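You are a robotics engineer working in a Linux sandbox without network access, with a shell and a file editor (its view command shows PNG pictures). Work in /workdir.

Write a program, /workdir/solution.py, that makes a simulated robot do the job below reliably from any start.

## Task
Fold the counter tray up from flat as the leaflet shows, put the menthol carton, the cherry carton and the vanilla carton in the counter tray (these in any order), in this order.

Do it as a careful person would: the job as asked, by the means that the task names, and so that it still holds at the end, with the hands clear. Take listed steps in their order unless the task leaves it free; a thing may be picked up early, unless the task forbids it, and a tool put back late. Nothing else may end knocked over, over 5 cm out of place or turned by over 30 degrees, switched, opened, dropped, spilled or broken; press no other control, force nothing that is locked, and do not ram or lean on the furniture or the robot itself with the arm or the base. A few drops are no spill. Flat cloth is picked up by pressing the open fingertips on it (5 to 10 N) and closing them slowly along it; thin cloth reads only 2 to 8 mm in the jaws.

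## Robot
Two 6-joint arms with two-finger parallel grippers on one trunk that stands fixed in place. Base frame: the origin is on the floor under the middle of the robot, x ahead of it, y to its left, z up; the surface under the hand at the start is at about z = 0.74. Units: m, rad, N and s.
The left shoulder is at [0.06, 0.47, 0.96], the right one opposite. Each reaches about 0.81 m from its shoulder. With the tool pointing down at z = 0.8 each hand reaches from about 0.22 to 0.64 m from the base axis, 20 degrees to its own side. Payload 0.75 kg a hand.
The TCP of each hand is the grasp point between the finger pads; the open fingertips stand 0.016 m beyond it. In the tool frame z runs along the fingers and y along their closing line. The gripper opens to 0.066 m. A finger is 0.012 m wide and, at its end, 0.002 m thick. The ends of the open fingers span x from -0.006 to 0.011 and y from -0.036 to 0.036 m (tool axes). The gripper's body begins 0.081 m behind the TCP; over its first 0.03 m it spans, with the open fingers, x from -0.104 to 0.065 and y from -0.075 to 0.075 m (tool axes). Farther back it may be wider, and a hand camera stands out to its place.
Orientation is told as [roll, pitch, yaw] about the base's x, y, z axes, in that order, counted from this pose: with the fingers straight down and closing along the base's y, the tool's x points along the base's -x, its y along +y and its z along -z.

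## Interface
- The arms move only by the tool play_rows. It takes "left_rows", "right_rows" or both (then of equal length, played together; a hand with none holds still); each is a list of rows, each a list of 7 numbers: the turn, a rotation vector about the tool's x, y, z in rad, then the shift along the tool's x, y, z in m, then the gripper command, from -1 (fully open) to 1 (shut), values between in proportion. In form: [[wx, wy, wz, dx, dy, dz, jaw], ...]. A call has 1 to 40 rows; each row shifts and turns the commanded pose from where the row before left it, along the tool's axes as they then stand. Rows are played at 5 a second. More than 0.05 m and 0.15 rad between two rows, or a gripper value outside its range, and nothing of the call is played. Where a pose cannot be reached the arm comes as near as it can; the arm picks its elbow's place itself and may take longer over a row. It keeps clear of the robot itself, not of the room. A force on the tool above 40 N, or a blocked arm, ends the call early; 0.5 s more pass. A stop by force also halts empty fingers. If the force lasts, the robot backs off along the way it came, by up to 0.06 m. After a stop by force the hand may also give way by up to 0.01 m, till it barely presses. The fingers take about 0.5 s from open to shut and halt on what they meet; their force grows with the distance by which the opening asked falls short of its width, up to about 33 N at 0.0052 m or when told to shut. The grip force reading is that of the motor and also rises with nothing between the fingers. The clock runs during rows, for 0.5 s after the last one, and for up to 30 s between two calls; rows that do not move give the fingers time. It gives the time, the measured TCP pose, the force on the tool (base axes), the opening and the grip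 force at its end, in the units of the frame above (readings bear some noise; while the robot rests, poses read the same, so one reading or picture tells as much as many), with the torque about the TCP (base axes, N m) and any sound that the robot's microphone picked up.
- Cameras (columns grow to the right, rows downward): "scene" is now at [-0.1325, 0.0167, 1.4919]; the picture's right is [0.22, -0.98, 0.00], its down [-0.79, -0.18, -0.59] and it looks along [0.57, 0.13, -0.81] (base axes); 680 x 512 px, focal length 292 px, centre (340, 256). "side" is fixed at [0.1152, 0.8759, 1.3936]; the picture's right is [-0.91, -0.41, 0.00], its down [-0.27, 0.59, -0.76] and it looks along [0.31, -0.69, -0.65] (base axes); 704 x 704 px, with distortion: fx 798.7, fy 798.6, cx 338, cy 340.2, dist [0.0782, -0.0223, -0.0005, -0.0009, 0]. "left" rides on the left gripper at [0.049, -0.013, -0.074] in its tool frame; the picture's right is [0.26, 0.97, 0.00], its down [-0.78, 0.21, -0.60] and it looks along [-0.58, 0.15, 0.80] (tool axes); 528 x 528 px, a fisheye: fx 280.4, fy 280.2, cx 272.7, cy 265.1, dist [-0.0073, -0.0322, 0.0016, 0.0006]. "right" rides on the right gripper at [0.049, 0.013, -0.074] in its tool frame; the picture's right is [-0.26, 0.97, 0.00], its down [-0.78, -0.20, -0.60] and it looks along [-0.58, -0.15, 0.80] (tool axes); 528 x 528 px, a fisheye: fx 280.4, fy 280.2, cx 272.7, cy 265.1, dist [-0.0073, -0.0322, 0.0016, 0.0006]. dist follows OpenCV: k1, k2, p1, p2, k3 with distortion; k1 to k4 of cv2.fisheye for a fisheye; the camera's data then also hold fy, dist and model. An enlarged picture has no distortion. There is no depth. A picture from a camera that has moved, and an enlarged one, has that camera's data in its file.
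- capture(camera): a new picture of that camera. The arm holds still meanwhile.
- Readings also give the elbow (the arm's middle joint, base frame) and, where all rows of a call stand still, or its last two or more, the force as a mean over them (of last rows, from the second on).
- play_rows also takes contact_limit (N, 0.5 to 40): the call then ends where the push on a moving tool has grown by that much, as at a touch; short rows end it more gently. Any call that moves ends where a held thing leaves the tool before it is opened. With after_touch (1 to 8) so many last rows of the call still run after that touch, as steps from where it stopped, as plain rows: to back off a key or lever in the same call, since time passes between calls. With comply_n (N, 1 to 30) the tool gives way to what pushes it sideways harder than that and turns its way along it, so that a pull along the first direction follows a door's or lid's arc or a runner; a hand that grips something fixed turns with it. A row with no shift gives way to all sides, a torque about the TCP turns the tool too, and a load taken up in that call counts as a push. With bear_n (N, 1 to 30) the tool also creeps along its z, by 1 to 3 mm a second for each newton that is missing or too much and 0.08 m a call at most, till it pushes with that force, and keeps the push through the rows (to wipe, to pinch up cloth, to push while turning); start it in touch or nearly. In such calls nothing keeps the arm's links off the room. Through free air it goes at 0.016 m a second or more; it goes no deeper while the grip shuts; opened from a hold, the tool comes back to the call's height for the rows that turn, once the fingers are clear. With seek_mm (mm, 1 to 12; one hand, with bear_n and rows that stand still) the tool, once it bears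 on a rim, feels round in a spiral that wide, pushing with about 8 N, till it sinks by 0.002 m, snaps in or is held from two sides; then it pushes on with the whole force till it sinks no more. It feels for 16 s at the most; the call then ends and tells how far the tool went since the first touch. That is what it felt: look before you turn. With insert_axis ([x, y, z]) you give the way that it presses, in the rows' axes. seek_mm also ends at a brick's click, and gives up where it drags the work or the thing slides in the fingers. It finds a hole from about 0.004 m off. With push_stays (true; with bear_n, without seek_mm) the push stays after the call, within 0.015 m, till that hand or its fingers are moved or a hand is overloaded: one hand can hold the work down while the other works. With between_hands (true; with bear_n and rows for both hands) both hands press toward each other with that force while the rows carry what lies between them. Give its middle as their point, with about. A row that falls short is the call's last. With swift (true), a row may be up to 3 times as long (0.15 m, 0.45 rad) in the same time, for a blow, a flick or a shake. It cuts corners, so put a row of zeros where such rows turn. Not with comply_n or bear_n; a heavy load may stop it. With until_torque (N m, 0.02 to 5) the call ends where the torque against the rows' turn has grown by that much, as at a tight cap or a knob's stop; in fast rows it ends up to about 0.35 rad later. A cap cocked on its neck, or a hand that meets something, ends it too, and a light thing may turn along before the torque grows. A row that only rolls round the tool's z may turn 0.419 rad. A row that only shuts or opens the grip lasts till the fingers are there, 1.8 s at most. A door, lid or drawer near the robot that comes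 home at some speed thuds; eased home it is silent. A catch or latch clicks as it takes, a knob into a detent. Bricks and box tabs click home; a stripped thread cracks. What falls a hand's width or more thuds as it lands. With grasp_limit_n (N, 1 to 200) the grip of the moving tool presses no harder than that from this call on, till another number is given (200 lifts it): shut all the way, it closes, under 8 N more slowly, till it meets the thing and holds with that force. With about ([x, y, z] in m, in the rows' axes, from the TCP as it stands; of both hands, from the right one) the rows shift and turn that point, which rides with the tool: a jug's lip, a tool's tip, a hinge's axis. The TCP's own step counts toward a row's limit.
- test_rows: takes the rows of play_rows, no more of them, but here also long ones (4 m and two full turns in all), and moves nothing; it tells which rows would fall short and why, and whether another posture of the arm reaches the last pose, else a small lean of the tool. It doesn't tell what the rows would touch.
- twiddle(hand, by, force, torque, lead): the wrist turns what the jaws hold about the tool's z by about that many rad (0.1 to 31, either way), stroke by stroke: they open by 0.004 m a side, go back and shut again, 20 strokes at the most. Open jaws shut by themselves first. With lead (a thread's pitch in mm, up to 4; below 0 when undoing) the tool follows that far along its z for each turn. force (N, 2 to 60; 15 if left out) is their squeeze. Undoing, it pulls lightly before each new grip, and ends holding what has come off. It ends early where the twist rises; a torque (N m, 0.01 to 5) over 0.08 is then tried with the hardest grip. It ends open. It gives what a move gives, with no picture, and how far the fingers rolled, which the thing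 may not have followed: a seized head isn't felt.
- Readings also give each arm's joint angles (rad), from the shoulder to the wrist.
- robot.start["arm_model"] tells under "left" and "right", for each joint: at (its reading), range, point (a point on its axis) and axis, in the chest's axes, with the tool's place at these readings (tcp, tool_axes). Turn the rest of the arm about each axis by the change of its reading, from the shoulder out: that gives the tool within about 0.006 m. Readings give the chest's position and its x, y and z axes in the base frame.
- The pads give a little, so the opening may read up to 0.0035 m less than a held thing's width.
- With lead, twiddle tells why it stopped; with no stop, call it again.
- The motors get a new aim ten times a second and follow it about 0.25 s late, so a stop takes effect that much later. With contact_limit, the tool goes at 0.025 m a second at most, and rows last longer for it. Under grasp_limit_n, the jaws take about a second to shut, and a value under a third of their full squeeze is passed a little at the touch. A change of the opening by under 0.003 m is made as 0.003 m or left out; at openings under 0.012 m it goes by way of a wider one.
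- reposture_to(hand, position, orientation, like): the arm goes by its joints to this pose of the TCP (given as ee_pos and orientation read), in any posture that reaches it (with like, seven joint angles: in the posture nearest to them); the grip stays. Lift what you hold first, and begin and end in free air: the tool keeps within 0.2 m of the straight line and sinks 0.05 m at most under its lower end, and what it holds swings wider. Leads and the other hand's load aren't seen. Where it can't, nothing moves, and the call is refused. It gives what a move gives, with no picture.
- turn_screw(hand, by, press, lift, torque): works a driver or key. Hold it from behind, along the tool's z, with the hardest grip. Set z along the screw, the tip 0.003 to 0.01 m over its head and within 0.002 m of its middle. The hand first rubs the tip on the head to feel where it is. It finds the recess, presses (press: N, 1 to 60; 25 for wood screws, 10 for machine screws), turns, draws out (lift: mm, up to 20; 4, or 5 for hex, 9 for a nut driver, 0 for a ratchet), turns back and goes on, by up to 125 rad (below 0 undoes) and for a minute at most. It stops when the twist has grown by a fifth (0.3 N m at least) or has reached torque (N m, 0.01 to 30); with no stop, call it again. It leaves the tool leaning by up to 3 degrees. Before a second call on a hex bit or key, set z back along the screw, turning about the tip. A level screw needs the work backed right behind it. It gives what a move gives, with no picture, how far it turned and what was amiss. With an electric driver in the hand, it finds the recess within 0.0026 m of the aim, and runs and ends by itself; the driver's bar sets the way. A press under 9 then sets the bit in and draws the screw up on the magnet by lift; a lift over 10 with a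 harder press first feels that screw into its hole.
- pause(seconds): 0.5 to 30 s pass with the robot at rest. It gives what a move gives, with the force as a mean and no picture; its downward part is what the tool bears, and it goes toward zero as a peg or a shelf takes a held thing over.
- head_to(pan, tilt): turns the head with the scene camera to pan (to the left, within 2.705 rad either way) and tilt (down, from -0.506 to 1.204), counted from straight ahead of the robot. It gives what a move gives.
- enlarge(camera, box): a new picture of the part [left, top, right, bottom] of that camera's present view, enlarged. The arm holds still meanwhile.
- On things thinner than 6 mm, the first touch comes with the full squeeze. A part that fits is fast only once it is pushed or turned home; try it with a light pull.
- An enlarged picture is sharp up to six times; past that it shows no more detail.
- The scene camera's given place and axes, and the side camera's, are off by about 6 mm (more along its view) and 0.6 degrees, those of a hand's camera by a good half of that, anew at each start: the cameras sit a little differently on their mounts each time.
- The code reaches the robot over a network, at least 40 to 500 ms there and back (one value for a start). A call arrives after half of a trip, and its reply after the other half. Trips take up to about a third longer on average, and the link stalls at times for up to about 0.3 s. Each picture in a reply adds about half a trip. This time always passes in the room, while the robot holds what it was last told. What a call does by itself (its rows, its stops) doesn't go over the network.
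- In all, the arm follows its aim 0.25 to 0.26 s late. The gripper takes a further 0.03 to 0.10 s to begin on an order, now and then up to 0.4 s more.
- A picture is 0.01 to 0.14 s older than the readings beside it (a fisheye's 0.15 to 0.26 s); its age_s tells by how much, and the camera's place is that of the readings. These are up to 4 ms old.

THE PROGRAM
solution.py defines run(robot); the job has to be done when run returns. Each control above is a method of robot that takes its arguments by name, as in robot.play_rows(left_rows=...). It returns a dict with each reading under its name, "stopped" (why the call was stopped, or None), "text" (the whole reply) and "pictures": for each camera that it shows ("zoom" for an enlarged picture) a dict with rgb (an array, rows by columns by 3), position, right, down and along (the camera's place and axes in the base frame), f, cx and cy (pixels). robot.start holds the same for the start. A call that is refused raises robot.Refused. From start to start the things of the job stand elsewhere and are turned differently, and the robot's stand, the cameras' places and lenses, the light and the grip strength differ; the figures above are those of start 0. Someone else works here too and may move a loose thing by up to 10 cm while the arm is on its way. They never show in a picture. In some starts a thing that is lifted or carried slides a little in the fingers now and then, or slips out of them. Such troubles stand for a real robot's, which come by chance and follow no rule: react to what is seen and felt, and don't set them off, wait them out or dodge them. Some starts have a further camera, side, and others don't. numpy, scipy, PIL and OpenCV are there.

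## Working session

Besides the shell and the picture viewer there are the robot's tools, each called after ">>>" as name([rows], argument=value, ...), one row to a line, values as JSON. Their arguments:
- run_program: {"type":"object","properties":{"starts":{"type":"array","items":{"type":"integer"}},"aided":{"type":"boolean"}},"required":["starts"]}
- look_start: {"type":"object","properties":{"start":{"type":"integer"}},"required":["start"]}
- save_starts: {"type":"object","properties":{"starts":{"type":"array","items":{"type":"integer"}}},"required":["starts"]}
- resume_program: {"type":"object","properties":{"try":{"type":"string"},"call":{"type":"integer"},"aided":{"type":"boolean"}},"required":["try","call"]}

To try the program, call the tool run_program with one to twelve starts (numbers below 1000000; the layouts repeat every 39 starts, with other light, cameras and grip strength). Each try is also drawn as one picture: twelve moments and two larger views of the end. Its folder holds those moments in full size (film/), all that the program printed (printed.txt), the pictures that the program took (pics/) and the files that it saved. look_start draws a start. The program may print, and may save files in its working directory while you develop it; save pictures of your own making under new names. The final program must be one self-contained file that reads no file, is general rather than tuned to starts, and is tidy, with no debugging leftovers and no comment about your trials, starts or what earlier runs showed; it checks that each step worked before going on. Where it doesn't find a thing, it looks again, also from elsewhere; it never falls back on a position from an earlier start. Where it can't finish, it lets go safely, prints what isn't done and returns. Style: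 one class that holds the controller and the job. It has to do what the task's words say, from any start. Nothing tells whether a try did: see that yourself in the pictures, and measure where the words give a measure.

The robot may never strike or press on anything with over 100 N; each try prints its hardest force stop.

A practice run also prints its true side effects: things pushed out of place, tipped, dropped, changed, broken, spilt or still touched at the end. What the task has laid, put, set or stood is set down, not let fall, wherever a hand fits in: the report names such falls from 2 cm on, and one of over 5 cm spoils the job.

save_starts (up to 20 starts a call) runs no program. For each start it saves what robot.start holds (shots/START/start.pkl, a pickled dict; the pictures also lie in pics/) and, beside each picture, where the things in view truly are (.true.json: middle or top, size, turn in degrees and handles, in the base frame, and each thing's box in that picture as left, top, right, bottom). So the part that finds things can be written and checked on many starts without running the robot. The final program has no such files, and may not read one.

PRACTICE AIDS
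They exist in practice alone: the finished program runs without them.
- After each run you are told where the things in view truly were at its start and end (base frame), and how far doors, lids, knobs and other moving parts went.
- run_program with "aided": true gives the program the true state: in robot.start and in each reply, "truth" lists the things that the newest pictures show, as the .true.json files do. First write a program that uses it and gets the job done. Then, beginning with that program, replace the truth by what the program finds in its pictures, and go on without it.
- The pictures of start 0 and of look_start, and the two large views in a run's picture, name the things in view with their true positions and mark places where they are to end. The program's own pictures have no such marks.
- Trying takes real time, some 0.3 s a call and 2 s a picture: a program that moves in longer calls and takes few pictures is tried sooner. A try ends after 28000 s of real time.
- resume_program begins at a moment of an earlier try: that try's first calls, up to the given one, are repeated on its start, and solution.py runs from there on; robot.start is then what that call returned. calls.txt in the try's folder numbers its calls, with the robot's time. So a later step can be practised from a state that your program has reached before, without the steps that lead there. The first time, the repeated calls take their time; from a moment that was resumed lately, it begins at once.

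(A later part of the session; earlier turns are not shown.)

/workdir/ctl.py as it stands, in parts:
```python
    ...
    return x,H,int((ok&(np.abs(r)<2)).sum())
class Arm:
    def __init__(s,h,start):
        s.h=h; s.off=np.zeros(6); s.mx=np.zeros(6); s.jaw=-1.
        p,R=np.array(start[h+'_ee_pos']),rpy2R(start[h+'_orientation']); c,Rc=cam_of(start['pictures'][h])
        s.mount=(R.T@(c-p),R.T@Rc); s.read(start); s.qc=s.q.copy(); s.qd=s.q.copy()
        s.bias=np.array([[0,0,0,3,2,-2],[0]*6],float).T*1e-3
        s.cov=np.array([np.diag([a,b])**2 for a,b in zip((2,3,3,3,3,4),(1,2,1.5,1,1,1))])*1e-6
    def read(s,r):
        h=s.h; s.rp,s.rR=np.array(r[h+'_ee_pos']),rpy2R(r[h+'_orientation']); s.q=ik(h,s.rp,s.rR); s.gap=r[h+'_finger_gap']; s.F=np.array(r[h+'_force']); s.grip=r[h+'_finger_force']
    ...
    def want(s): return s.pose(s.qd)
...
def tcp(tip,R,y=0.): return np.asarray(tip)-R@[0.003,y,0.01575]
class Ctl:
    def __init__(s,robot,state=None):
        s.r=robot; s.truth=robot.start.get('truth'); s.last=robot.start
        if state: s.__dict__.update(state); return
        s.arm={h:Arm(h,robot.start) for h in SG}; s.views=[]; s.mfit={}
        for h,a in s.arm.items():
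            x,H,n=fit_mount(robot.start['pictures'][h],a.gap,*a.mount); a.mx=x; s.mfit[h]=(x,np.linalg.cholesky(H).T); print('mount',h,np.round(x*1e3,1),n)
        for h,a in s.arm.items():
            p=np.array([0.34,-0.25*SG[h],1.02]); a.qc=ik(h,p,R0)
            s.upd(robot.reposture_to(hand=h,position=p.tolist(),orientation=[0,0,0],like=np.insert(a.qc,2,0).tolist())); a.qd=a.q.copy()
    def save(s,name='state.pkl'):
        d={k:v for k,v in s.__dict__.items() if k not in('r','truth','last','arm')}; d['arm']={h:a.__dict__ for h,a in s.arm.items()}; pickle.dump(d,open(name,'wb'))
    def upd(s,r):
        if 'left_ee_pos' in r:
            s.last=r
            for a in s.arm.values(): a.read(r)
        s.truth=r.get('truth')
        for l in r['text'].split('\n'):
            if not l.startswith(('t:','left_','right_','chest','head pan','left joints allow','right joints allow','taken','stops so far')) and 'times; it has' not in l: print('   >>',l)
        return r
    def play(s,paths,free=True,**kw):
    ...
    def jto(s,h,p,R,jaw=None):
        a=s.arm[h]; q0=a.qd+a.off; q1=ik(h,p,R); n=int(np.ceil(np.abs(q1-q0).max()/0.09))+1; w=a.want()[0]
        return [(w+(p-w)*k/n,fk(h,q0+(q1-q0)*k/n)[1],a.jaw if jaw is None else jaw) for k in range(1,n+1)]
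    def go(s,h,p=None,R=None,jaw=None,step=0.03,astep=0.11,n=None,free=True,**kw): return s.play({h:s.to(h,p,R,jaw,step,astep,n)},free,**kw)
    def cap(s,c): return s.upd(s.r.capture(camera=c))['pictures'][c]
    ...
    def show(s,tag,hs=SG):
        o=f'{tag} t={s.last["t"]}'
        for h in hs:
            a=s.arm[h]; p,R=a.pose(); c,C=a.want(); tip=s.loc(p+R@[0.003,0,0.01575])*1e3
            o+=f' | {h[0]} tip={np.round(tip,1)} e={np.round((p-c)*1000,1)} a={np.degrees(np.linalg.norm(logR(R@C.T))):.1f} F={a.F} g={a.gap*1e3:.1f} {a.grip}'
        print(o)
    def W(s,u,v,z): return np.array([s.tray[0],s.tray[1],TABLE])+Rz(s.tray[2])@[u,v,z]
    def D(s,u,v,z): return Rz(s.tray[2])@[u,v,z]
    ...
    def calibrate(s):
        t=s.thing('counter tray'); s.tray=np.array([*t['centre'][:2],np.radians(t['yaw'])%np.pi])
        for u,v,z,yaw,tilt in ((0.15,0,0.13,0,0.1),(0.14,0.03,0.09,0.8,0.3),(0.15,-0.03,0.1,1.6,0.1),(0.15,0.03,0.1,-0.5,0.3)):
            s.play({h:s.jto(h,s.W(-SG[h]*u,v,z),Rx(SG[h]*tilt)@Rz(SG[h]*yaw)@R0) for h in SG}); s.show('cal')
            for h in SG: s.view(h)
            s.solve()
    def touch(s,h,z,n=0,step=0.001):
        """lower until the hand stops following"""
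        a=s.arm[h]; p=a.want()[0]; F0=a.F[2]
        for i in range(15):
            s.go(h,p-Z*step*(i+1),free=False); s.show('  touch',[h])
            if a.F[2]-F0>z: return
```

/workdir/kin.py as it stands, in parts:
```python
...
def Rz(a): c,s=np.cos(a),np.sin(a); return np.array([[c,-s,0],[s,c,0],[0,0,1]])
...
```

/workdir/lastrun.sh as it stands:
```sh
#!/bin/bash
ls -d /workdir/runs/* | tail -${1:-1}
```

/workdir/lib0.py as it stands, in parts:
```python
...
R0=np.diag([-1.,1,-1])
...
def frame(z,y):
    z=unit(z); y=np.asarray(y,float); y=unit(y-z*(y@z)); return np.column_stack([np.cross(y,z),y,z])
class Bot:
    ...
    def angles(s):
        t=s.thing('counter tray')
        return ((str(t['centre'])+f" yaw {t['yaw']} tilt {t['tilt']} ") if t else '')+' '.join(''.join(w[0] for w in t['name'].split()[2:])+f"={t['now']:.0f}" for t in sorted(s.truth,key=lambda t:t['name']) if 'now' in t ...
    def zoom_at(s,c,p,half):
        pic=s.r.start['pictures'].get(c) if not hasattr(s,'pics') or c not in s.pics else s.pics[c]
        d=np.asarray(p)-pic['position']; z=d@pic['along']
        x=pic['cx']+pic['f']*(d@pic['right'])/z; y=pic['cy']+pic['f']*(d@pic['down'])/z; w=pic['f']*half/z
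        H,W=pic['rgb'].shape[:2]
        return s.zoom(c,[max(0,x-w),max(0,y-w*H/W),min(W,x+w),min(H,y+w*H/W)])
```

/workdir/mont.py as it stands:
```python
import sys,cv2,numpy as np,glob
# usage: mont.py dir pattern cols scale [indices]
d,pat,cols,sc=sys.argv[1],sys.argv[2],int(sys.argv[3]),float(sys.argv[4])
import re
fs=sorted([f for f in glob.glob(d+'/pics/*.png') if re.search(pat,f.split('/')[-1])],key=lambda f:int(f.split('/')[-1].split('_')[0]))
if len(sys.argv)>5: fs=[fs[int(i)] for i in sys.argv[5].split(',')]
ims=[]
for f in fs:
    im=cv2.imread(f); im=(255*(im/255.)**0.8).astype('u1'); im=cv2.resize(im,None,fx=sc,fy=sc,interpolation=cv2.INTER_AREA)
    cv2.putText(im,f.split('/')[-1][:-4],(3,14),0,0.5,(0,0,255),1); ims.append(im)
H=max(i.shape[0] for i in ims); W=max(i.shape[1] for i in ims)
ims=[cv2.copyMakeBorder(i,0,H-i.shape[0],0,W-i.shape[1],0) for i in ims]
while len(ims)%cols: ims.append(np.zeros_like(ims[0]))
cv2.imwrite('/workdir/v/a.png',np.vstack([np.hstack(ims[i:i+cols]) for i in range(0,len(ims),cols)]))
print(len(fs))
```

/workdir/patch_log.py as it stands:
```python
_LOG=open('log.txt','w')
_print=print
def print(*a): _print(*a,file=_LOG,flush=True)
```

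```bash
cd /workdir && cut -c1-230 runs/015_start33/log.txt; python3 mont.py runs/015_start33 'zoom' 4 0.55 0,1,2,3,4,5,6,7; cp v/a.png v/b.png;  python3 mont.py runs/015_start33 'right' 4 0.7 5,6,7,9
```

```text
mount left [ 5.4 -1.  -8.1 -0.6  1.7 -3.3] 56
mount right [-1.  -1.6  0.2 -0.1 -1.6 -2.4] 58
cal t=4.2 | l tip=[148.2   3.4 114.6] e=[-0.4 -0.1  0.3] a=0.3 F=[-4.8  5.2  0.7] g=65.9 0.1 | r tip=[-149.     4.4  114.1] e=[-1.4 -0.4 -0.2] a=0.1 F=[-6.4 -6.5 -0.2] g=65.9 0.1
view left 187 0.08 [ 5.6 -1.5  4.2]
view right 130 0.07 [ 7.1  7.2 -2.6]
off [-0.49 -0.13 -0.34  1.61  1.02 -1.3 ] [ 5.4 -1.  -8.2 -0.4  2.1 -3.2]
off [ 0.53 -0.04  0.21 -1.79 -2.19  0.56] [-1.  -1.6  0.2 -0.1 -2.  -2.4]
tray [0.3869 0.0111 1.5696] res [0.02 0.17 0.07 0.19 0.04 0.01]
cal t=8.0 | l tip=[136.4  31.6  75.6] e=[ 0.4 -0.9  1.3] a=0.2 F=[ 6.5 -6.  -3.2] g=65.9 0.1 | r tip=[-136.4   30.9   75. ] e=[1.2 0.9 0.7] a=0.3 F=[ 6.6  6.7 -3.4] g=65.9 0.1
view left 221 0.08 [-0.4  0.4 -1.8]
view right 204 0.05 [-2.1 -1.1  1.4]
off [-0.75 -0.14 -0.16  1.66  0.78 -2.24] [ 5.4 -1.1 -8.1 -1.3  2.1 -3.7]
off [ 0.74 -0.12  0.26 -1.76 -2.06  1.46] [-1.  -1.6  0.2 -0.6 -2.6 -2.7]
tray [0.3864 0.0128 1.5593] res [0.65 0.44 0.8  0.75 0.09 0.29]
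cal t=11.0 | l tip=[151.5 -30.8  83.3] e=[ 0.7  0.1 -0.7] a=0.1 F=[-6.8  5.1  0.8] g=65.9 0.0 | r tip=[-151.4  -30.1   83.1] e=[ 0.   0.  -0.9] a=0.2 F=[-8.  -5.8  1. ] g=65.9 0.1
view left 222 0.08 [ 0.1 -1.  -0.3]
view right 236 0.06 [-0.6 -1.9  0.7]
off [-0.72 -0.08 -0.24  1.67  0.88 -2.2 ] [ 5.5 -1.1 -8.1 -0.8  1.5 -3.4]
off [ 0.69 -0.15  0.26 -1.78 -1.9   1.43] [-0.9 -1.7  0.2 -1.4 -3.4 -3.2]
tray [0.3859 0.0125 1.5588] res [0.59 0.74 0.68 0.72 0.2  0.4 ]
cal t=16.9 | l tip=[143.7  33.5  84. ] e=[-1.  -0.2 -1.4] a=0.3 F=[ 6.1 -6.2 -3.1] g=65.9 0.0 | r tip=[-143.2   32.6   86. ] e=[0.1 0.8 0.6] a=0.2 F=[ 7.8  7.  -2.5] g=65.9 0.1
view left 164 0.05 [-0.8  0.2 -0.3]
view right 174 0.06 [0.1 0.1 0.8]
off [-0.76 -0.06 -0.25  1.64  0.9  -2.29] [ 5.5 -1.  -8.1 -0.5  1.  -3.2]
off [ 0.76 -0.17  0.26 -1.79 -1.9   1.69] [-0.9 -1.7  0.3 -1.2 -3.7 -3.1]
tray [0.3858 0.0129 1.5567] res [0.54 0.65 0.64 0.62 0.21 0.51]
[ 1.1633  0.6264  1.5973 -0.2577  0.8533  2.9118] [ 0.7398  0.5918  1.6982  0.4285  0.6555 -1.1613]
over t=23.4 | l tip=[99.5 -0.9 50.5] e=[ 0.9 -0.5  0.5] a=0.2 F=[-3.9  4.   2.9] g=65.9 0.1 | r tip=[-60.2  87.8  56.1] e=[-0.  -0.1 -0.7] a=0.3 F=[-2.7 -4.7  2.4] g=65.9 0.0
near t=25.1 | l tip=[100.9   1.3   8.2] e=[-1.2  0.9  0.2] a=0.3 F=[1.5 0.4 3.3] g=65.9 0.0 | r tip=[-61.1  87.8  13.7] e=[ 0.  -1.1  0.8] a=0.4 F=[1.  1.9 3. ] g=65.9 0.1
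  touch t=25.9 | l tip=[100.3   1.1   6.2] e=[-1.   0.3  0.2] a=0.3 F=[ 1.3 -0.2  5.3] g=65.9 0.1
  touch t=26.9 | l tip=[99.9  0.9  6.2] e=[-0.8 -0.1  2.2] a=0.3 F=[0.9 2.1 8. ] g=65.9 0.1
  touch t=27.7 | l tip=[100.    0.5   6.3] e=[-0.5  0.   4.3] a=0.3 F=[-1.7  3.  10.5] g=65.9 0.0
  touch t=28.6 | l tip=[99.6  0.4  6.3] e=[-0.4 -0.3  6.3] a=0.3 F=[-4.   4.4 14.4] g=65.9 0.0
  touch t=29.5 | l tip=[99.1  0.3  6. ] e=[-0.3 -0.8  8. ] a=0.4 F=[-5.2  7.6 17.7] g=65.9 0.1
  touch t=30.3 | l tip=[96.8 -2.2  6.3] e=[ 2.1 -3.  10.3] a=0.9 F=[-7.9  7.6 16.6] g=65.9 0.0
  touch t=31.2 | l tip=[96.3 -2.6  6.4] e=[ 2.5 -3.5 12.4] a=1.0 F=[-7.2  9.1 19. ] g=65.9 0.0
  touch t=32.0 | r tip=[-62.9  87.4  11. ] e=[ 0.4 -2.9 -0.9] a=0.3 F=[-0.8 -1.5  3.2] g=65.9 0.0
  touch t=32.9 | r tip=[-62.5  87.3  10.1] e=[ 0.4 -2.5 -0.8] a=0.2 F=[-0.5 -0.3  4.4] g=65.9 0.0
  touch t=33.8 | r tip=[-62.5  87.3  10.1] e=[ 0.4 -2.5  0.2] a=0.2 F=[-1.4 -2.6  8.6] g=65.9 0.0
down t=33.8 | l tip=[95.5 -3.5  6.3] e=[ 3.3 -4.2 12.3] a=1.4 F=[-5.4  6.4 19.4] g=65.9 0.1 | r tip=[-62.5  87.3  10.1] e=[ 0.4 -2.5  0.2] a=0.2 F=[-1.4 -2.6  8.6] g=65.9 0.0
      [0.388, 0.008, 0.741] yaw 89.0 tilt 0 bw=0 fw=0 lbe=-0 liw=-0 low=0 lwt=0 rbe=0 rfe=0 riw=-0 row=0 rwt=-0
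closed t=40.1 | l tip=[94.5 -5.7  6.6] e=[ 5.4 -5.2 12.6] a=1.7 F=[-3.4  5.9 17.1] g=65.9 0.1 | r tip=[-62.9  88.1   5.8] e=[-0.4 -2.8 -4. ] a=0.4 F=[-0.2  1.2  4.7] g=0.0 1.8
      [0.402, 0.011, 0.741] yaw 95.0 tilt 0 bw=-0 fw=0 lbe=0 liw=-0 low=0 lwt=0 rbe=0 rfe=0 riw=-0 row=0 rwt=-0
arc 5 t=41.9 | l tip=[94.5 -5.7  6.6] e=[ 5.4 -5.2 12.6] a=1.7 F=[-3.7  5.7 18.6] g=65.9 0.1 | r tip=[-60.7  87.2  14.9] e=[ 0.4 -0.7  0.4] a=0.2 F=[-1.4 -2.3 -6.1] g=0.0 0.8
      [0.403, 0.011, 0.741] yaw 95.0 tilt 0 bw=0 fw=0 lbe=0 liw=-0 low=0 lwt=0 rbe=0 rfe=0 riw=-0 row=0 rwt=-0
arc 10 t=43.6 | l tip=[94.4 -5.9  6.6] e=[ 5.5 -5.3 12.6] a=1.7 F=[-4.1  6.  17.5] g=65.9 0.0 | r tip=[-59.7  86.   20.3] e=[0.9 0.3 1.2] a=0.1 F=[ 0.5  0.7 -6.1] g=0.0 1.4
      [0.403, 0.011, 0.741] yaw 95.0 tilt 0 bw=0 fw=0 lbe=0 liw=-0 low=0 lwt=0 rbe=0 rfe=0 riw=-0 row=0 rwt=-0
arc 20 t=45.8 | l tip=[94.3 -5.9  6.6] e=[ 5.5 -5.4 12.6] a=1.7 F=[-4.1  5.7 18.6] g=65.9 0.2 | r tip=[-59.7  84.5  28.8] e=[0.  0.3 0.6] a=0.1 F=[-0.6 -0.4 -5.7] g=0.0 1.0
      [0.403, 0.011, 0.741] yaw 95.0 tilt 0 bw=0 fw=0 lbe=0 liw=-0 low=0 lwt=0 rbe=0 rfe=0 riw=-0 row=0 rwt=-0
arc 30 t=47.9 | l tip=[94.2 -6.   6.6] e=[ 5.6 -5.5 12.6] a=1.7 F=[-4.2  6.1 17.4] g=65.9 0.0 | r tip=[-60.4  80.5  36.2] e=[ 0.  -0.3 -0.4] a=0.2 F=[-0.3 -2.  -6.2] g=0.0 1.9
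      [0.403, 0.011, 0.741] yaw 95.0 tilt 0 bw=0 fw=0 lbe=0 liw=-0 low=0 lwt=0 rbe=0 rfe=0 riw=-0 row=0 rwt=-0
arc 40 t=50.1 | l tip=[94.1 -6.   6.6] e=[ 5.6 -5.6 12.6] a=1.7 F=[-4.6  5.3 17.4] g=65.9 0.1 | r tip=[-60.5  75.2  43.6] e=[ 0.  -0.4 -0.7] a=0.3 F=[-0.8 -1.4 -6.2] g=0.0 1.6
      [0.403, 0.011, 0.741] yaw 95.0 tilt 0 bw=0 fw=0 lbe=0 liw=-0 low=0 lwt=0 rbe=0 rfe=0 riw=-0 row=0 rwt=-0
arc 50 t=52.2 | l tip=[94.1 -6.1  6.6] e=[ 5.7 -5.6 12.6] a=1.7 F=[-3.2  4.6 16.9] g=65.9 0.1 | r tip=[-59.7  68.7  50.6] e=[-0.1  0.4 -0.3] a=0.3 F=[-1.1 -1.6 -5.6] g=0.0 1.1
      [0.403, 0.011, 0.741] yaw 95.0 tilt 0 bw=0 fw=0 lbe=0 liw=-0 low=0 lwt=-0 rbe=0 rfe=0 riw=-0 row=0 rwt=-0
open t=55.4 | l tip=[94.  -6.1  6.6] e=[ 5.7 -5.7 12.6] a=1.8 F=[-2.   3.7 18.6] g=65.9 0.1 | r tip=[-59.4  68.5  51.6] e=[0.1 0.6 0.7] a=0.2 F=[-1.3 -2.3 -0.1] g=65.9 0.0
      [0.403, 0.011, 0.741] yaw 95.0 tilt 0 bw=0 fw=0 lbe=0 liw=-0 low=0 lwt=-0 rbe=0 rfe=0 riw=-0 row=0 rwt=-0
wait t=59.5 | l tip=[93.9 -6.6  6.7] e=[ 6.2 -5.8 12.7] a=1.8 F=[-2.6  4.4 17.9] g=65.9 0.1 | r tip=[-59.3  68.4  51.7] e=[0.2 0.7 0.8] a=0.2 F=[-0.5 -1.  -0.7] g=65.9 0.0
      [0.403, 0.011, 0.741] yaw 95.0 tilt 0 bw=0 fw=0 lbe=0 liw=-0 low=0 lwt=-0 rbe=0 rfe=0 riw=-0 row=0 rwt=-0
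8
4
```

View /workdir/v/b.png

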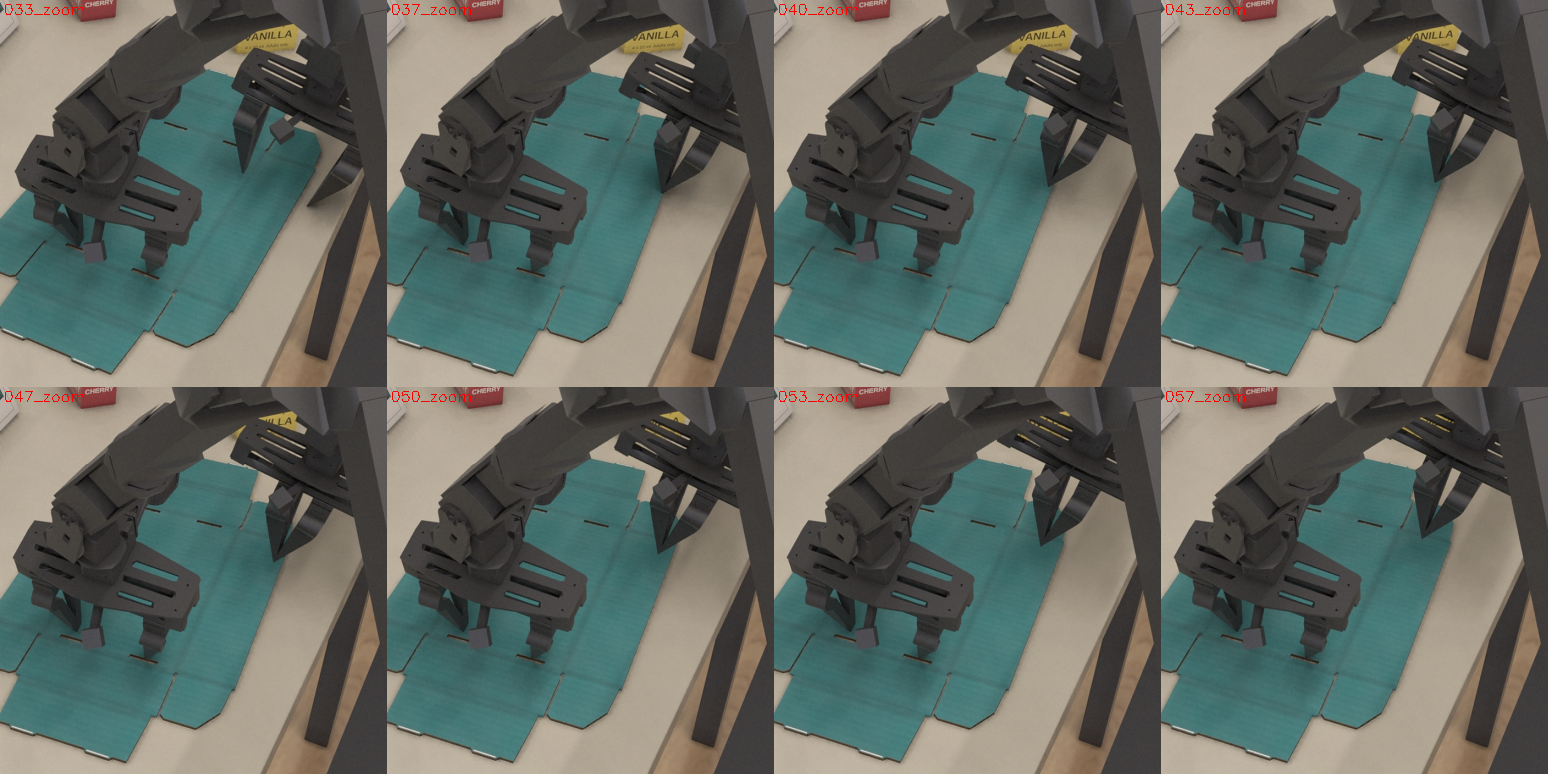

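View /workdir/v/a.png

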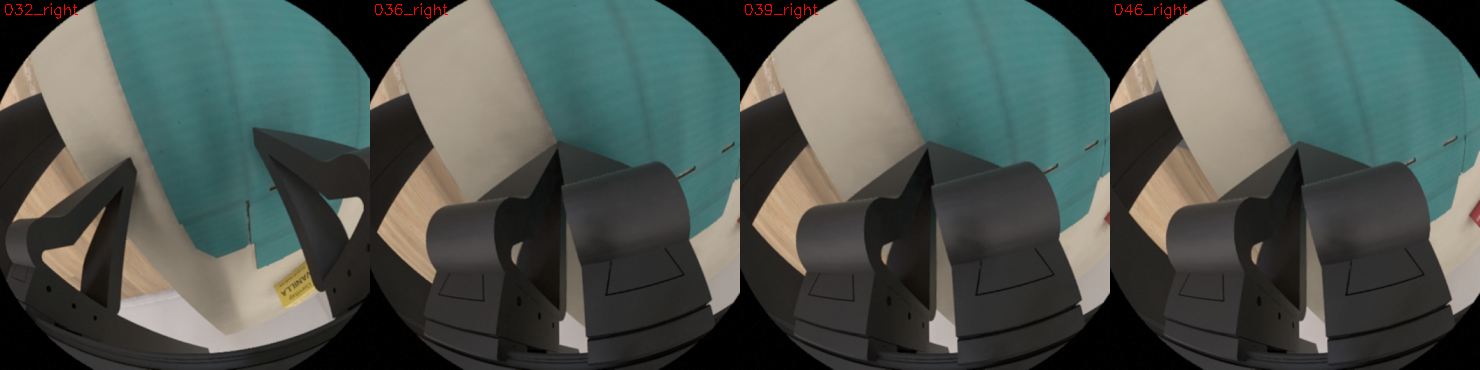

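```bash
cd /workdir && cat > e12.py <<'EOF'
def run(robot):
    b=Ctl(robot); b.calibrate(); h='right'; a=b.arm[h]
    inward=b.D(0,-1,0); sy=1
    def ori(th):
        th=np.radians(th); R=frame(inward*np.sin(th)-Z*np.cos(th),inward*np.cos(th)+Z*np.sin(th)); return R@Rz(np.pi)
    R=ori(1.8); print(R); u=0.0; g=0.066; v=0.0525
    b.play({'left':b.jto('left',np.array([0.33,0.4,0.95]),R0),h:b.jto(h,tcp(b.W(u,v,0.05),R,-g/2),R,-1)}); b.show('over',[h])
    b.go(h,tcp(b.W(u,v,0.008),R,-g/2),step=0.01); b.show('near',[h])
    b.touch(h,12,step=0.002)
    def look(tag):
        b.show(tag,[h]); b.cap(h); b.zoom_at('side',b.W(0,0.06,0.02),0.12); print('     ',b.angles())
    look('down')
    b.go(h,jaw=1,n=5,free=False,grasp_limit_n=6); look('closed')
    g=a.gap; p,R=a.want(); piv=p+R@[0.003,-g/2,0.01575]; t0=1.8
    for t in (-3,-8,-15,-25,-35):
        b.play({h:[(tcp(piv,ori(x),-g/2),ori(x),1) for x in np.linspace(t0,t,6)[1:]]},free=False); t0=t; look(f'arc {t}')
    b.go(h,jaw=-1,n=4,free=False); look('open')
    b.go(h,a.want()[0]+[0,0,0.06],step=0.01);  look('up')
    b.upd(robot.pause(seconds=3)); look('wait')
EOF
cat patch_log.py lib0.py kin.py vis0.py ctl.py e12.py > solution.py
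```

```text
(no output)
```

>>> run_program(starts=[33], aided=true)

```text
start 33: the program crashed; ended at 46 s after 39 calls; force stops 0; side effects: none; picture: runs/016_start33/film.png
truly, at the start (base frame, m): counter tray middle [0.383, 0.014, 0.741], turned 88.0 degrees; menthol carton middle [0.546, 0.413, 0.762], turned -117.0 degrees; counter tray inside top [0.379, 0.014, 0.743], turned 88.0 degrees; cherry carton middle [0.604, -0.29, 0.762], turned 134.0 degrees; vanilla carton middle [0.396, -0.309, 0.762], turned -142.0 degrees; counter tray right wall top middle [0.388, 0.186, 0.741], turned to 0.0 degrees (shut 90.0, open 0.0); counter tray right outer wall middle [0.387, 0.156, 0.741], turned to 0.0 degrees (shut 90.0, open 0.0); counter tray right inner wall middle [0.389, 0.216, 0.741], turned to 0.0 degrees (shut 90.0, open 0.0); counter tray right back ear middle [0.3, 0.156, 0.741], turned to 0.0 degrees (shut 90.0, open 0.0); counter tray right front ear middle [0.474, 0.151, 0.741], turned to 0.0 degrees (shut 90.0, open 0.0); counter tray back wall middle [0.295, 0.016, 0.741], turned to 0.0 degrees (shut 90.0, open 0.0); counter tray front wall middle [0.472, 0.012, 0.741], turned to 0.0 degrees (shut 90.0, open 0.0); counter tray left inner wall middle [0.378, -0.188, 0.741], turned to 0.0 degrees (shut 90.0, open 0.0); counter tray left wall top middle [0.379, -0.158, 0.741], turned to 0.0 degrees (shut 90.0, open 0.0); counter tray left outer wall middle [0.38, -0.129, 0.741], turned to 0.0 degrees (shut 90.0, open 0.0); counter tray left back ear middle [0.293, -0.123, 0.741], turned to 0.0 degrees (shut 90.0, open 0.0)
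truly, at the end (base frame, m): counter tray middle [0.364, 0.017, 0.741], turned 88.0 degrees; menthol carton middle [0.546, 0.413, 0.762], turned -117.0 degrees; counter tray inside top [0.36, 0.017, 0.743], turned 88.0 degrees; cherry carton middle [0.604, -0.29, 0.762], turned 134.0 degrees; vanilla carton middle [0.396, -0.309, 0.762], turned -142.0 degrees; counter tray back wall middle [0.276, 0.02, 0.742], turned to 0.1 degrees (shut 90.0, open 0.0); counter tray left back ear middle [0.273, -0.12, 0.742], turned to 0.0 degrees (shut 90.0, open 0.0); counter tray right back ear middle [0.282, 0.159, 0.742], turned to 0.0 degrees (shut 90.0, open 0.0); counter tray front wall middle [0.452, 0.014, 0.741], turned to -0.0 degrees (shut 90.0, open 0.0); counter tray left outer wall middle [0.359, -0.126, 0.742], turned to 0.1 degrees (shut 90.0, open 0.0); counter tray right outer wall middle [0.369, 0.159, 0.742], turned to 0.0 degrees (shut 90.0, open 0.0); counter tray left wall top middle [0.358, -0.156, 0.742], turned to -0.0 degrees (shut 90.0, open 0.0); counter tray right wall top middle [0.37, 0.189, 0.742], turned to -0.0 degrees (shut 90.0, open 0.0); counter tray left front ear middle [0.446, -0.126, 0.742], turned to 0.0 degrees (shut 90.0, open 0.0); counter tray right front ear middle [0.456, 0.153, 0.742], turned to 0.0 degrees (shut 90.0, open 0.0); counter tray left inner wall middle [0.357, -0.185, 0.742], turned to -0.0 degrees (shut 90.0, open 0.0)
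truly, parts that move: counter tray right wall top turns from 90 (shut) to 0 (open) degrees: 0 at the start, 0 to 0 on the way, -0 at the end; counter tray right outer wall turns from 90 (shut) to 0 (open) degrees: 0 at the start, 0 to 0.1 on the way, 0 at the end; counter tray right inner wall turns from 90 (shut) to 0 (open) degrees: 0 at the start, 0 to 0 on the way, -0 at the end; counter tray right back ear turns from 90 (shut) to 0 (open) degrees: 0 at the start, 0 to 0 on the way, 0 at the end; counter tray right front ear turns from 90 (shut) to 0 (open) degrees: 0 at the start, 0 to 0 on the way, 0 at the end; counter tray back wall turns from 90 (shut) to 0 (open) degrees: 0 at the start, 0 to 5.8 on the way, 0.1 at the end; counter tray front wall turns from 90 (shut) to 0 (open) degrees: 0 at the start, 0 to 0 on the way, -0 at the end; counter tray left inner wall turns from 90 (shut) to 0 (open) degrees: 0 at the start, 0 to 0 on the way, -0 at the end
Traceback (most recent call last):
  File "solution.py", line 313, in run
    b.play({h:[(tcp(piv,ori(x),-g/2),ori(x),1) for x in np.linspace(t0,t,6)[1:]]},free=False); t0=t; look(f'arc {t}')
    ~~~~~~^^^^^^^^^^^^^^^^^^^^^^^^^^^^^^^^^^^^^^^^^^^^^^^^^^^^^^^^^^^^^^^^^^^^^^^^^^^^^^^^^^^
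  File "solution.py", line 237, in play
    n=max(len(v) for v in paths.values()); P={h:s.arm[h].plan(list(v)+[v[-1]]*(n-len(v)),free) for h,v in paths.items()}
                                                ~~~~~~~~~~~~~^^^^^^^^^^^^^^^^^^^^^^^^^^^^^^^^^
  File "solution.py", line 197, in plan
    if qd is None: raise RuntimeError('out of reach %s %s'%(s.h,p))
                   ^^^^^^^^^^^^^^^^^^^^^^^^^^^^^^^^^^^^^^^^^^^^^^^^
RuntimeError: out of reach right [0.3138 0.0168 0.7654]
```

```bash
cd /workdir && D=$(./lastrun.sh); sed -n '/^over/,$p' $D/log.txt | cut -c1-200; python3 mont.py $D 'zoom' 5 0.5; cp v/a.png v/b.png;  python3 mont.py $D 'right' 4 0.7 5,6,8,10
```

```text
over t=21.8 | r tip=[ 0.  85.7 48.9] e=[-0.2  0.  -0. ] a=0.2 F=[ -6.9 -13.4   1.6] g=65.9 0.0
near t=23.5 | r tip=[-0.3 86.6  6.2] e=[-1.1 -0.3 -0.8] a=0.2 F=[ 0.1 -0.2  2.1] g=65.9 0.0
  touch t=24.4 | r tip=[-0.3 86.6  5.6] e=[-1.1 -0.3  0.6] a=0.2 F=[-2.7 -3.7  6.2] g=65.9 0.0
  touch t=25.2 | r tip=[ 0.1 86.3  5.5] e=[-0.9  0.2  2.5] a=0.1 F=[-1.6 -5.3  7.4] g=65.9 0.0
  touch t=26.1 | r tip=[ 0.9 85.7  5.5] e=[-0.3  0.9  4.6] a=0.2 F=[-0.3 -1.4 10.7] g=65.6 0.1
  touch t=26.9 | r tip=[ 1.2 85.5  5.4] e=[-0.1  1.2  6.5] a=0.3 F=[-1.9 -1.  13.1] g=65.6 0.1
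  touch t=27.8 | r tip=[ 1.7 85.4  5.2] e=[-0.   1.6  8.2] a=0.5 F=[-2.8 -4.4 13.9] g=65.6 0.1
  touch t=28.6 | r tip=[ 1.9 85.2  5.2] e=[ 0.2  1.8 10.2] a=0.6 F=[-5.6 -8.7 15.3] g=65.6 0.1
down t=28.6 | r tip=[ 1.9 85.2  5.2] e=[ 0.2  1.8 10.2] a=0.6 F=[-5.6 -8.7 15.3] g=65.6 0.1
      [0.385, 0.016, 0.741] yaw 88.0 tilt 0 bw=0 fw=-0 lbe=0 lfe=-0 liw=-0 low=0 lwt=-0 rbe=0 riw=-0 row=0 rwt=-0
closed t=35.6 | r tip=[ 2.4 82.4  5.1] e=[ 2.9  2.1 10.2] a=1.1 F=[-1.7 -5.  16.1] g=59.9 6.2
      [0.384, 0.016, 0.741] yaw 88.0 tilt 0 bw=0 fw=-0 lbe=0 lfe=-0 liw=-0 low=0 lwt=-0 rbe=0 riw=-0 row=0 rwt=-0
arc -3 t=37.8 | r tip=[ 3.6 82.1  7.8] e=[ 3.2  3.3 10.4] a=1.2 F=[ -8.3 -15.2  10.7] g=59.1 4.7
      [0.385, 0.017, 0.741] yaw 88.0 tilt 0 bw=6 fw=-0 lbe=0 lfe=0 liw=-0 low=0 lwt=-0 rbe=0 riw=-0 row=0 rwt=-0
arc -8 t=40.5 | r tip=[ 3.3 79.   9.6] e=[6.1 3.  9.6] a=1.3 F=[-4.  -8.4  7.4] g=45.6 0.2
      [0.38, 0.017, 0.741] yaw 88.0 tilt 0 bw=0 fw=-0 lbe=0 lfe=0 liw=-0 low=0 lwt=-0 rbe=0 rfe=0 row=0 rwt=-0
arc -15 t=42.9 | r tip=[ 1.5 80.6  8.2] e=[3.9 1.3 4.5] a=0.5 F=[ -7.9 -13.5   4.5] g=11.6 0.1
      [0.365, 0.017, 0.741] yaw 88.0 tilt 0 bw=0 fw=-0 lbe=0 lfe=0 liw=-0 low=0 lwt=-0 rbe=0 rfe=0 row=0 rwt=-0
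arc -25 t=45.0 | r tip=[ 0.4 82.2  9.4] e=[0.5 0.3 0.8] a=0.2 F=[-11.1 -14.6   1.9] g=0.0 0.1
      [0.364, 0.017, 0.741] yaw 88.0 tilt 0 bw=0 fw=-0 lbe=0 lfe=0 liw=-0 low=0 lwt=-0 rbe=0 rfe=0 row=0 rwt=-0
LIMIT right [ 0.9316  1.2441  0.5022  0.4462  1.7062 -0.6537]
LIMIT right [ 0.922   1.2988  0.4007  0.4747  1.7731 -0.6391]
6
4
```

View /workdir/v/b.png

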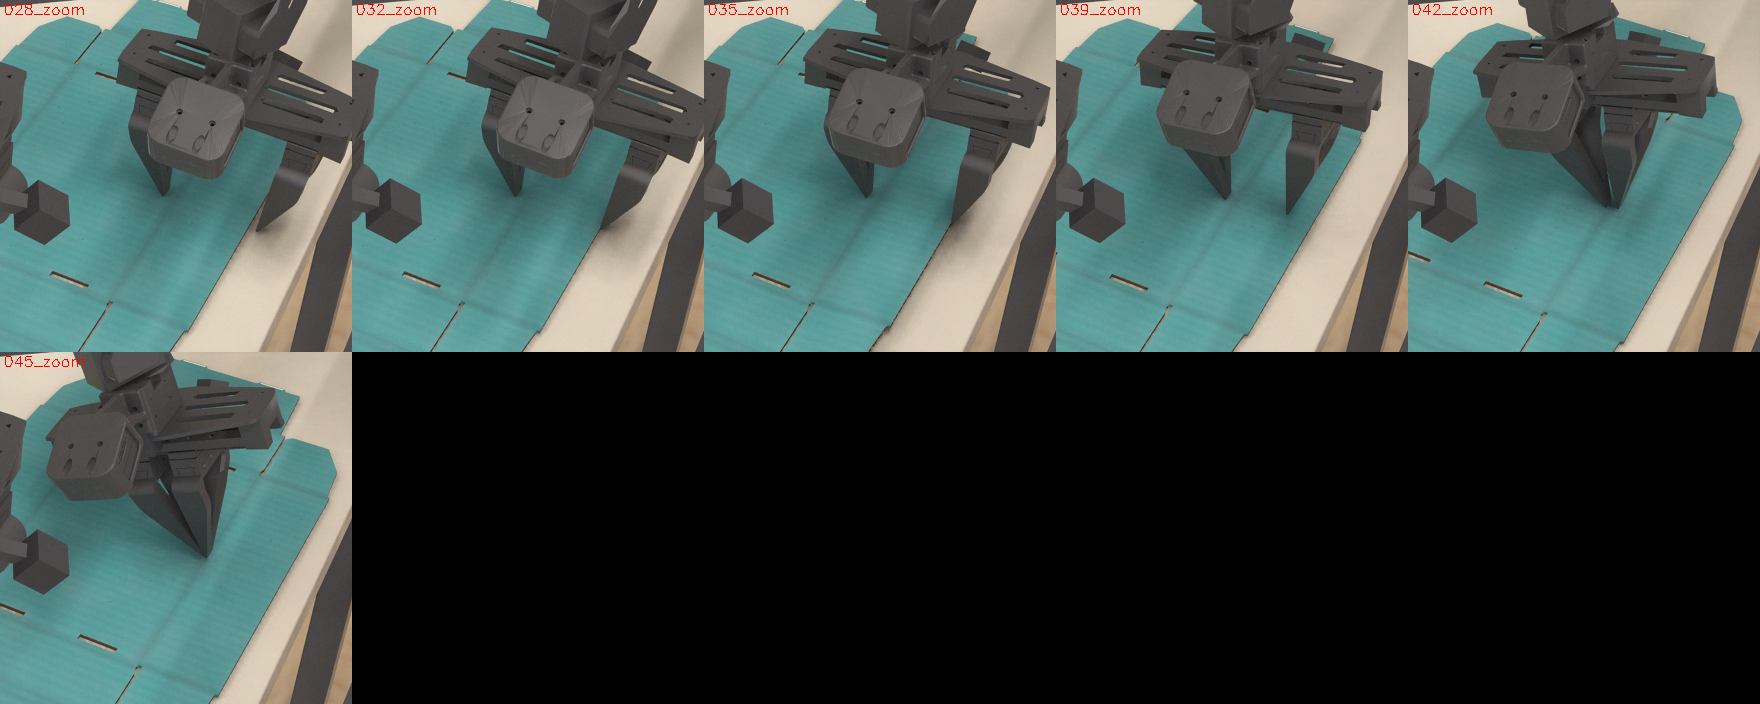

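```bash
cd /workdir && python3 - <<'EOF'
s=open('ctl.py').read()
s=s.replace("""        if state: s.__dict__.update(state); return
""","""        s.n=0
        if state:
            s.__dict__.update(state); s.arm={}
            for h,d in state['arm'].items(): s.arm[h]=Arm.__new__(Arm); s.arm[h].__dict__.update(d)
            return
""")
s=s.replace("""    def save(s,name='state.pkl'):
""","""    def mark(s,tag): s.save(f'state_{tag}.pkl'); print('MARK',tag,s.n)
    def save(s,name='state.pkl'):
""")
s=s.replace("""    def upd(s,r):
        if 'left_ee_pos' in r:""","""    def upd(s,r):
        s.n+=1
        if 'left_ee_pos' in r:""")
s=s.replace("""            if qd is None: raise RuntimeError('out of reach %s %s'%(s.h,p))""","""            if qd is None: raise Stop('out of reach %s %s'%(s.h,p))""")
s=s.replace("class Arm:","class Stop(Exception): pass\nclass Arm:")
s+='''
def run(robot):
    try: job(Ctl(robot,STATE))
    except Stop as e: print('STOP',e)
'''
open('ctl.py','w').write(s)
EOF
cat > mk.py <<'EOF'
import sys,base64,pickle,glob
# mk.py exp.py [run-prefix tag]
src=''.join(open(f).read() for f in ('patch_log.py','lib0.py','kin.py','vis0.py','ctl.py',sys.argv[1]))
st='None'
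if len(sys.argv)>2:
    d=glob.glob(f'runs/{sys.argv[2]}*')[0]; raw=open(f'{d}/state_{sys.argv[3]}.pkl','rb').read(); print(d,'call',pickle.loads(raw)['n'])
    st=f'pickle.loads(__import__("base64").b64decode({base64.b64encode(raw)!r}))'
open('solution.py','w').write(src+f'\nSTATE={st}\n')
EOF
cat > e12.py <<'EOF'
def job(b):
    h='right'; a=b.arm[h]
    b.calibrate(); b.mark('cal')
    inward=b.D(0,-1,0); sy=1
    def ori(th):
        th=np.radians(th); R=frame(inward*np.sin(th)-Z*np.cos(th),inward*np.cos(th)+Z*np.sin(th)); return R@Rz(np.pi)
    R=ori(2.3); u=-0.06; g=0.066; v=0.0535
    b.play({'left':b.jto('left',np.array([0.33,0.4,0.95]),R0),h:b.jto(h,tcp(b.W(u,v,0.05),R,-g/2),R,-1)}); b.show('over',[h])
    b.go(h,tcp(b.W(u,v,0.008),R,-g/2),step=0.01); b.show('near',[h])
    b.touch(h,20,step=0.003)
    def look(tag):
        b.show(tag,[h]); b.zoom_at('side',b.W(u,0.08,0.01),0.08); print('     ',b.angles())
    look('down'); b.mark('down')
    b.go(h,jaw=1,n=3,free=False,grasp_limit_n=12); look('closed')
    g=a.gap; p,R=a.want(); piv=p+R@[0.003,-g/2,0.01575]; t0=2.3
    for t in (-2,-5,-8,-12,-18,-25,-32):
        b.play({h:[(tcp(piv,ori(x),-g/2),ori(x),1) for x in np.linspace(t0,t,4)[1:]]},free=False); t0=t; look(f'arc {t}')
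        if a.gap<0.045: break
    b.go(h,jaw=-1,n=4,free=False); look('open')
    b.go(h,a.want()[0]+[0,0,0.06],step=0.01);  look('up')
    b.upd(b.r.pause(seconds=3)); look('wait')
EOF
python3 mk.py e12.py
```

```text
(no output)
```

>>> run_program(starts=[33], aided=true)

```text
start 33: the program ran to its end; ended at 53 s after 42 calls; force stops 0; side effects: none; picture: runs/017_start33/film.png
truly, at the start (base frame, m): counter tray middle [0.383, 0.014, 0.741], turned 88.0 degrees; menthol carton middle [0.546, 0.413, 0.762], turned -117.0 degrees; counter tray inside top [0.379, 0.014, 0.743], turned 88.0 degrees; cherry carton middle [0.604, -0.29, 0.762], turned 134.0 degrees; vanilla carton middle [0.396, -0.309, 0.762], turned -142.0 degrees; counter tray right wall top middle [0.388, 0.186, 0.741], turned to 0.0 degrees (shut 90.0, open 0.0); counter tray right outer wall middle [0.387, 0.156, 0.741], turned to 0.0 degrees (shut 90.0, open 0.0); counter tray right inner wall middle [0.389, 0.216, 0.741], turned to 0.0 degrees (shut 90.0, open 0.0); counter tray right back ear middle [0.3, 0.156, 0.741], turned to 0.0 degrees (shut 90.0, open 0.0); counter tray right front ear middle [0.474, 0.151, 0.741], turned to 0.0 degrees (shut 90.0, open 0.0); counter tray back wall middle [0.295, 0.016, 0.741], turned to 0.0 degrees (shut 90.0, open 0.0); counter tray front wall middle [0.472, 0.012, 0.741], turned to 0.0 degrees (shut 90.0, open 0.0); counter tray left inner wall middle [0.378, -0.188, 0.741], turned to 0.0 degrees (shut 90.0, open 0.0); counter tray left wall top middle [0.379, -0.158, 0.741], turned to 0.0 degrees (shut 90.0, open 0.0); counter tray left outer wall middle [0.38, -0.129, 0.741], turned to 0.0 degrees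 (shut 90.0, open 0.0); counter tray left back ear middle [0.293, -0.123, 0.741], turned to 0.0 degrees (shut 90.0, open 0.0)
truly, at the end (base frame, m): counter tray middle [0.398, 0.02, 0.741], turned 87.0 degrees; menthol carton middle [0.546, 0.413, 0.762], turned -117.0 degrees; counter tray inside top [0.394, 0.02, 0.743], turned 87.0 degrees; cherry carton middle [0.604, -0.29, 0.762], turned 134.0 degrees; vanilla carton middle [0.396, -0.309, 0.762], turned -142.0 degrees; counter tray back wall middle [0.31, 0.025, 0.743], turned to 4.1 degrees (shut 90.0, open 0.0); counter tray left back ear middle [0.303, -0.114, 0.743], turned to 0.2 degrees (shut 90.0, open 0.0); counter tray left outer wall middle [0.39, -0.123, 0.742], turned to 0.4 degrees (shut 90.0, open 0.0); counter tray left wall top middle [0.388, -0.152, 0.742], turned to -0.0 degrees (shut 90.0, open 0.0); counter tray left inner wall middle [0.386, -0.182, 0.742], turned to -0.0 degrees (shut 90.0, open 0.0); counter tray front wall middle [0.486, 0.015, 0.741], turned to -0.0 degrees (shut 90.0, open 0.0); counter tray left front ear middle [0.476, -0.125, 0.742], turned to 0.1 degrees (shut 90.0, open 0.0); counter tray right back ear middle [0.32, 0.164, 0.743], turned to 0.0 degrees (shut 90.0, open 0.0); counter tray right outer wall middle [0.406, 0.162, 0.742], turned to 0.3 degrees (shut 90.0, open 0.0); counter tray right wall top middle [0.408, 0.192, 0.742], turned to -0.0 degrees (shut 90.0, open 0.0); counter tray right front ear middle [0.493, 0.154, 0.741], turned to 0.0 degrees (shut 90.0, open 0.0)
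truly, parts that move: counter tray right wall top turns from 90 (shut) to 0 (open) degrees: 0 at the start, 0 to 0 on the way, -0 at the end; counter tray right outer wall turns from 90 (shut) to 0 (open) degrees: 0 at the start, 0 to 0.5 on the way, 0.3 at the end; counter tray right inner wall turns from 90 (shut) to 0 (open) degrees: 0 at the start, 0 to 0 on the way, 0 at the end; counter tray right back ear turns from 90 (shut) to 0 (open) degrees: 0 at the start, 0 to 0 on the way, 0 at the end; counter tray right front ear turns from 90 (shut) to 0 (open) degrees: 0 at the start, 0 to 0 on the way, 0 at the end; counter tray back wall turns from 90 (shut) to 0 (open) degrees: 0 at the start, 0 to 19.8 on the way, 4.1 at the end; counter tray front wall turns from 90 (shut) to 0 (open) degrees: 0 at the start, 0 to 0 on the way, -0 at the end; counter tray left inner wall turns from 90 (shut) to 0 (open) degrees: 0 at the start, 0 to 0 on the way, -0 at the end
```

```bash
cd /workdir && D=$(./lastrun.sh); sed -n '/^MARK/,$p' $D/log.txt | cut -c1-200; python3 mont.py $D 'zoom' 6 0.42
```

```text
MARK cal 14
over t=21.8 | r tip=[-60.4  86.9  48.9] e=[-0.4 -0.5  0.2] a=0.4 F=[ -6.1 -10.6   1.8] g=65.9 0.0
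near t=23.4 | r tip=[-59.6  86.5   7.6] e=[-0.1  0.4  1. ] a=0.1 F=[1.1 2.6 3.2] g=65.9 0.0
  touch t=24.3 | r tip=[-59.6  86.9   4.3] e=[-0.4  0.4  0.7] a=0.1 F=[0.8 1.1 6.2] g=65.9 0.1
  touch t=25.2 | r tip=[-59.4  86.6   4.2] e=[-0.1  0.6  3.6] a=0.1 F=[ 0.8 -1.2 11.8] g=65.6 0.1
  touch t=26.0 | r tip=[-58.7  86.    4.4] e=[0.5 1.3 6.7] a=0.4 F=[-1.6 -3.6 16.2] g=65.6 0.0
  touch t=26.9 | r tip=[-58.6  86.    4.3] e=[0.5 1.4 9.6] a=0.4 F=[-1.7 -4.5 21.1] g=65.6 0.1
  touch t=27.7 | r tip=[-58.3  85.7   4.3] e=[ 0.7  1.6 12.6] a=0.5 F=[-3.2 -7.2 25.7] g=65.9 0.1
down t=27.7 | r tip=[-58.3  85.7   4.3] e=[ 0.7  1.6 12.6] a=0.5 F=[-3.2 -7.2 25.7] g=65.9 0.1
      [0.384, 0.015, 0.741] yaw 88.0 tilt 0 bw=0 fw=-0 lbe=0 lfe=0 liw=-0 low=0 lwt=-0 rbe=0 rfe=-0 row=0 rwt=-0
MARK down 22
closed t=34.0 | r tip=[-57.7  85.7   4.3] e=[ 0.6  2.1 12.7] a=1.0 F=[-3.3 -5.1 25.7] g=59.4 10.2
      [0.382, 0.016, 0.742] yaw 88.0 tilt 0 bw=-0 fw=-0 lbe=0 lfe=0 liw=-0 low=0 lwt=-0 rbe=0 rfe=-0 row=0 rwt=-0
arc -2 t=36.0 | r tip=[-54.7  84.1   6.5] e=[ 2.2  5.  12.6] a=1.1 F=[ -7.9 -11.6  15.8] g=57.8 11.1
      [0.385, 0.018, 0.741] yaw 88.0 tilt 0 bw=5 fw=-0 lbe=0 lfe=0 liw=-0 low=0 lwt=-0 rbe=0 rfe=-0 row=0 rwt=-0
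arc -5 t=37.5 | r tip=[-54.9  83.9   8.1] e=[ 2.3  4.9 12.7] a=1.1 F=[ -7.3 -10.   16.3] g=57.8 10.5
      [0.385, 0.018, 0.741] yaw 88.0 tilt 0 bw=8 fw=-0 lbe=0 lfe=0 liw=-0 low=0 lwt=-0 rbe=0 rfe=-0 row=0 rwt=-0
arc -8 t=39.0 | r tip=[-54.8  83.7   9.5] e=[ 2.4  4.9 12.5] a=1.3 F=[-7.4 -9.9 14.6] g=57.8 10.2
      [0.385, 0.018, 0.741] yaw 88.0 tilt 0 bw=11 fw=-0 lbe=0 lfe=0 liw=-0 low=0 lwt=-0 rbe=0 rfe=-0 row=0 rwt=-0
arc -12 t=40.5 | r tip=[-55.   83.1  11.6] e=[ 2.7  4.7 12.7] a=1.3 F=[ -8.5 -11.   14.5] g=57.5 11.6
      [0.385, 0.018, 0.741] yaw 88.0 tilt 0 bw=16 fw=-0 lbe=0 lfe=0 liw=-0 low=0 lwt=-0 rbe=0 rfe=-0 row=0 rwt=-0
arc -18 t=42.5 | r tip=[-54.3  85.3  13.6] e=[-0.2  5.5 11.6] a=1.1 F=[-4.9 -4.7 11.9] g=50.5 10.5
      [0.386, 0.018, 0.741] yaw 88.0 tilt 0 bw=20 fw=-0 lbe=0 lfe=0 liw=-0 low=0 lwt=-0 rbe=0 rfe=-0 row=0 rwt=-0
   >> stopped in row 3 (right hand): the held thing left the tool; the commanded pose is now the measured one
arc -25 t=44.7 | r tip=[-56.9  81.8  10. ] e=[0. 0. 0.] a=0.0 F=[-3.9 -3.2 -0.3] g=8.4 0.0
      [0.378, 0.015, 0.741] yaw 86.0 tilt 0 bw=4 fw=-0 lbe=0 lfe=0 liw=-0 low=0 lwt=-0 rbe=0 rfe=0 row=0 rwt=-0
open t=46.4 | r tip=[-52.1  83.3  19.1] e=[-1.5  4.5  9.1] a=0.9 F=[-3.4 -2.1  7.4] g=64.5 0.1
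      [0.397, 0.02, 0.742] yaw 87.0 tilt 0 bw=4 fw=-0 lbe=0 lfe=0 liw=-0 low=0 lwt=-0 rbe=0 rfe=0 row=0 rwt=-0
up t=48.5 | r tip=[-53.4  78.3  82.5] e=[ 3.3  3.1 12.7] a=1.8 F=[-1.3 -0.8 -4.9] g=65.9 0.0
      [0.398, 0.02, 0.741] yaw 87.0 tilt 0 bw=4 fw=-0 lbe=0 lfe=0 liw=-0 low=0 lwt=-0 rbe=0 rfe=0 row=0 rwt=-0
wait t=52.4 | r tip=[-52.7  77.6  84.6] e=[ 3.9  3.7 14.8] a=2.2 F=[ 0.9  0.7 -5. ] g=65.9 0.1
      [0.398, 0.02, 0.741] yaw 87.0 tilt 0 bw=4 fw=-0 lbe=0 lfe=0 liw=-0 low=0 lwt=-0 rbe=0 rfe=0 row=0 rwt=-0
11
```

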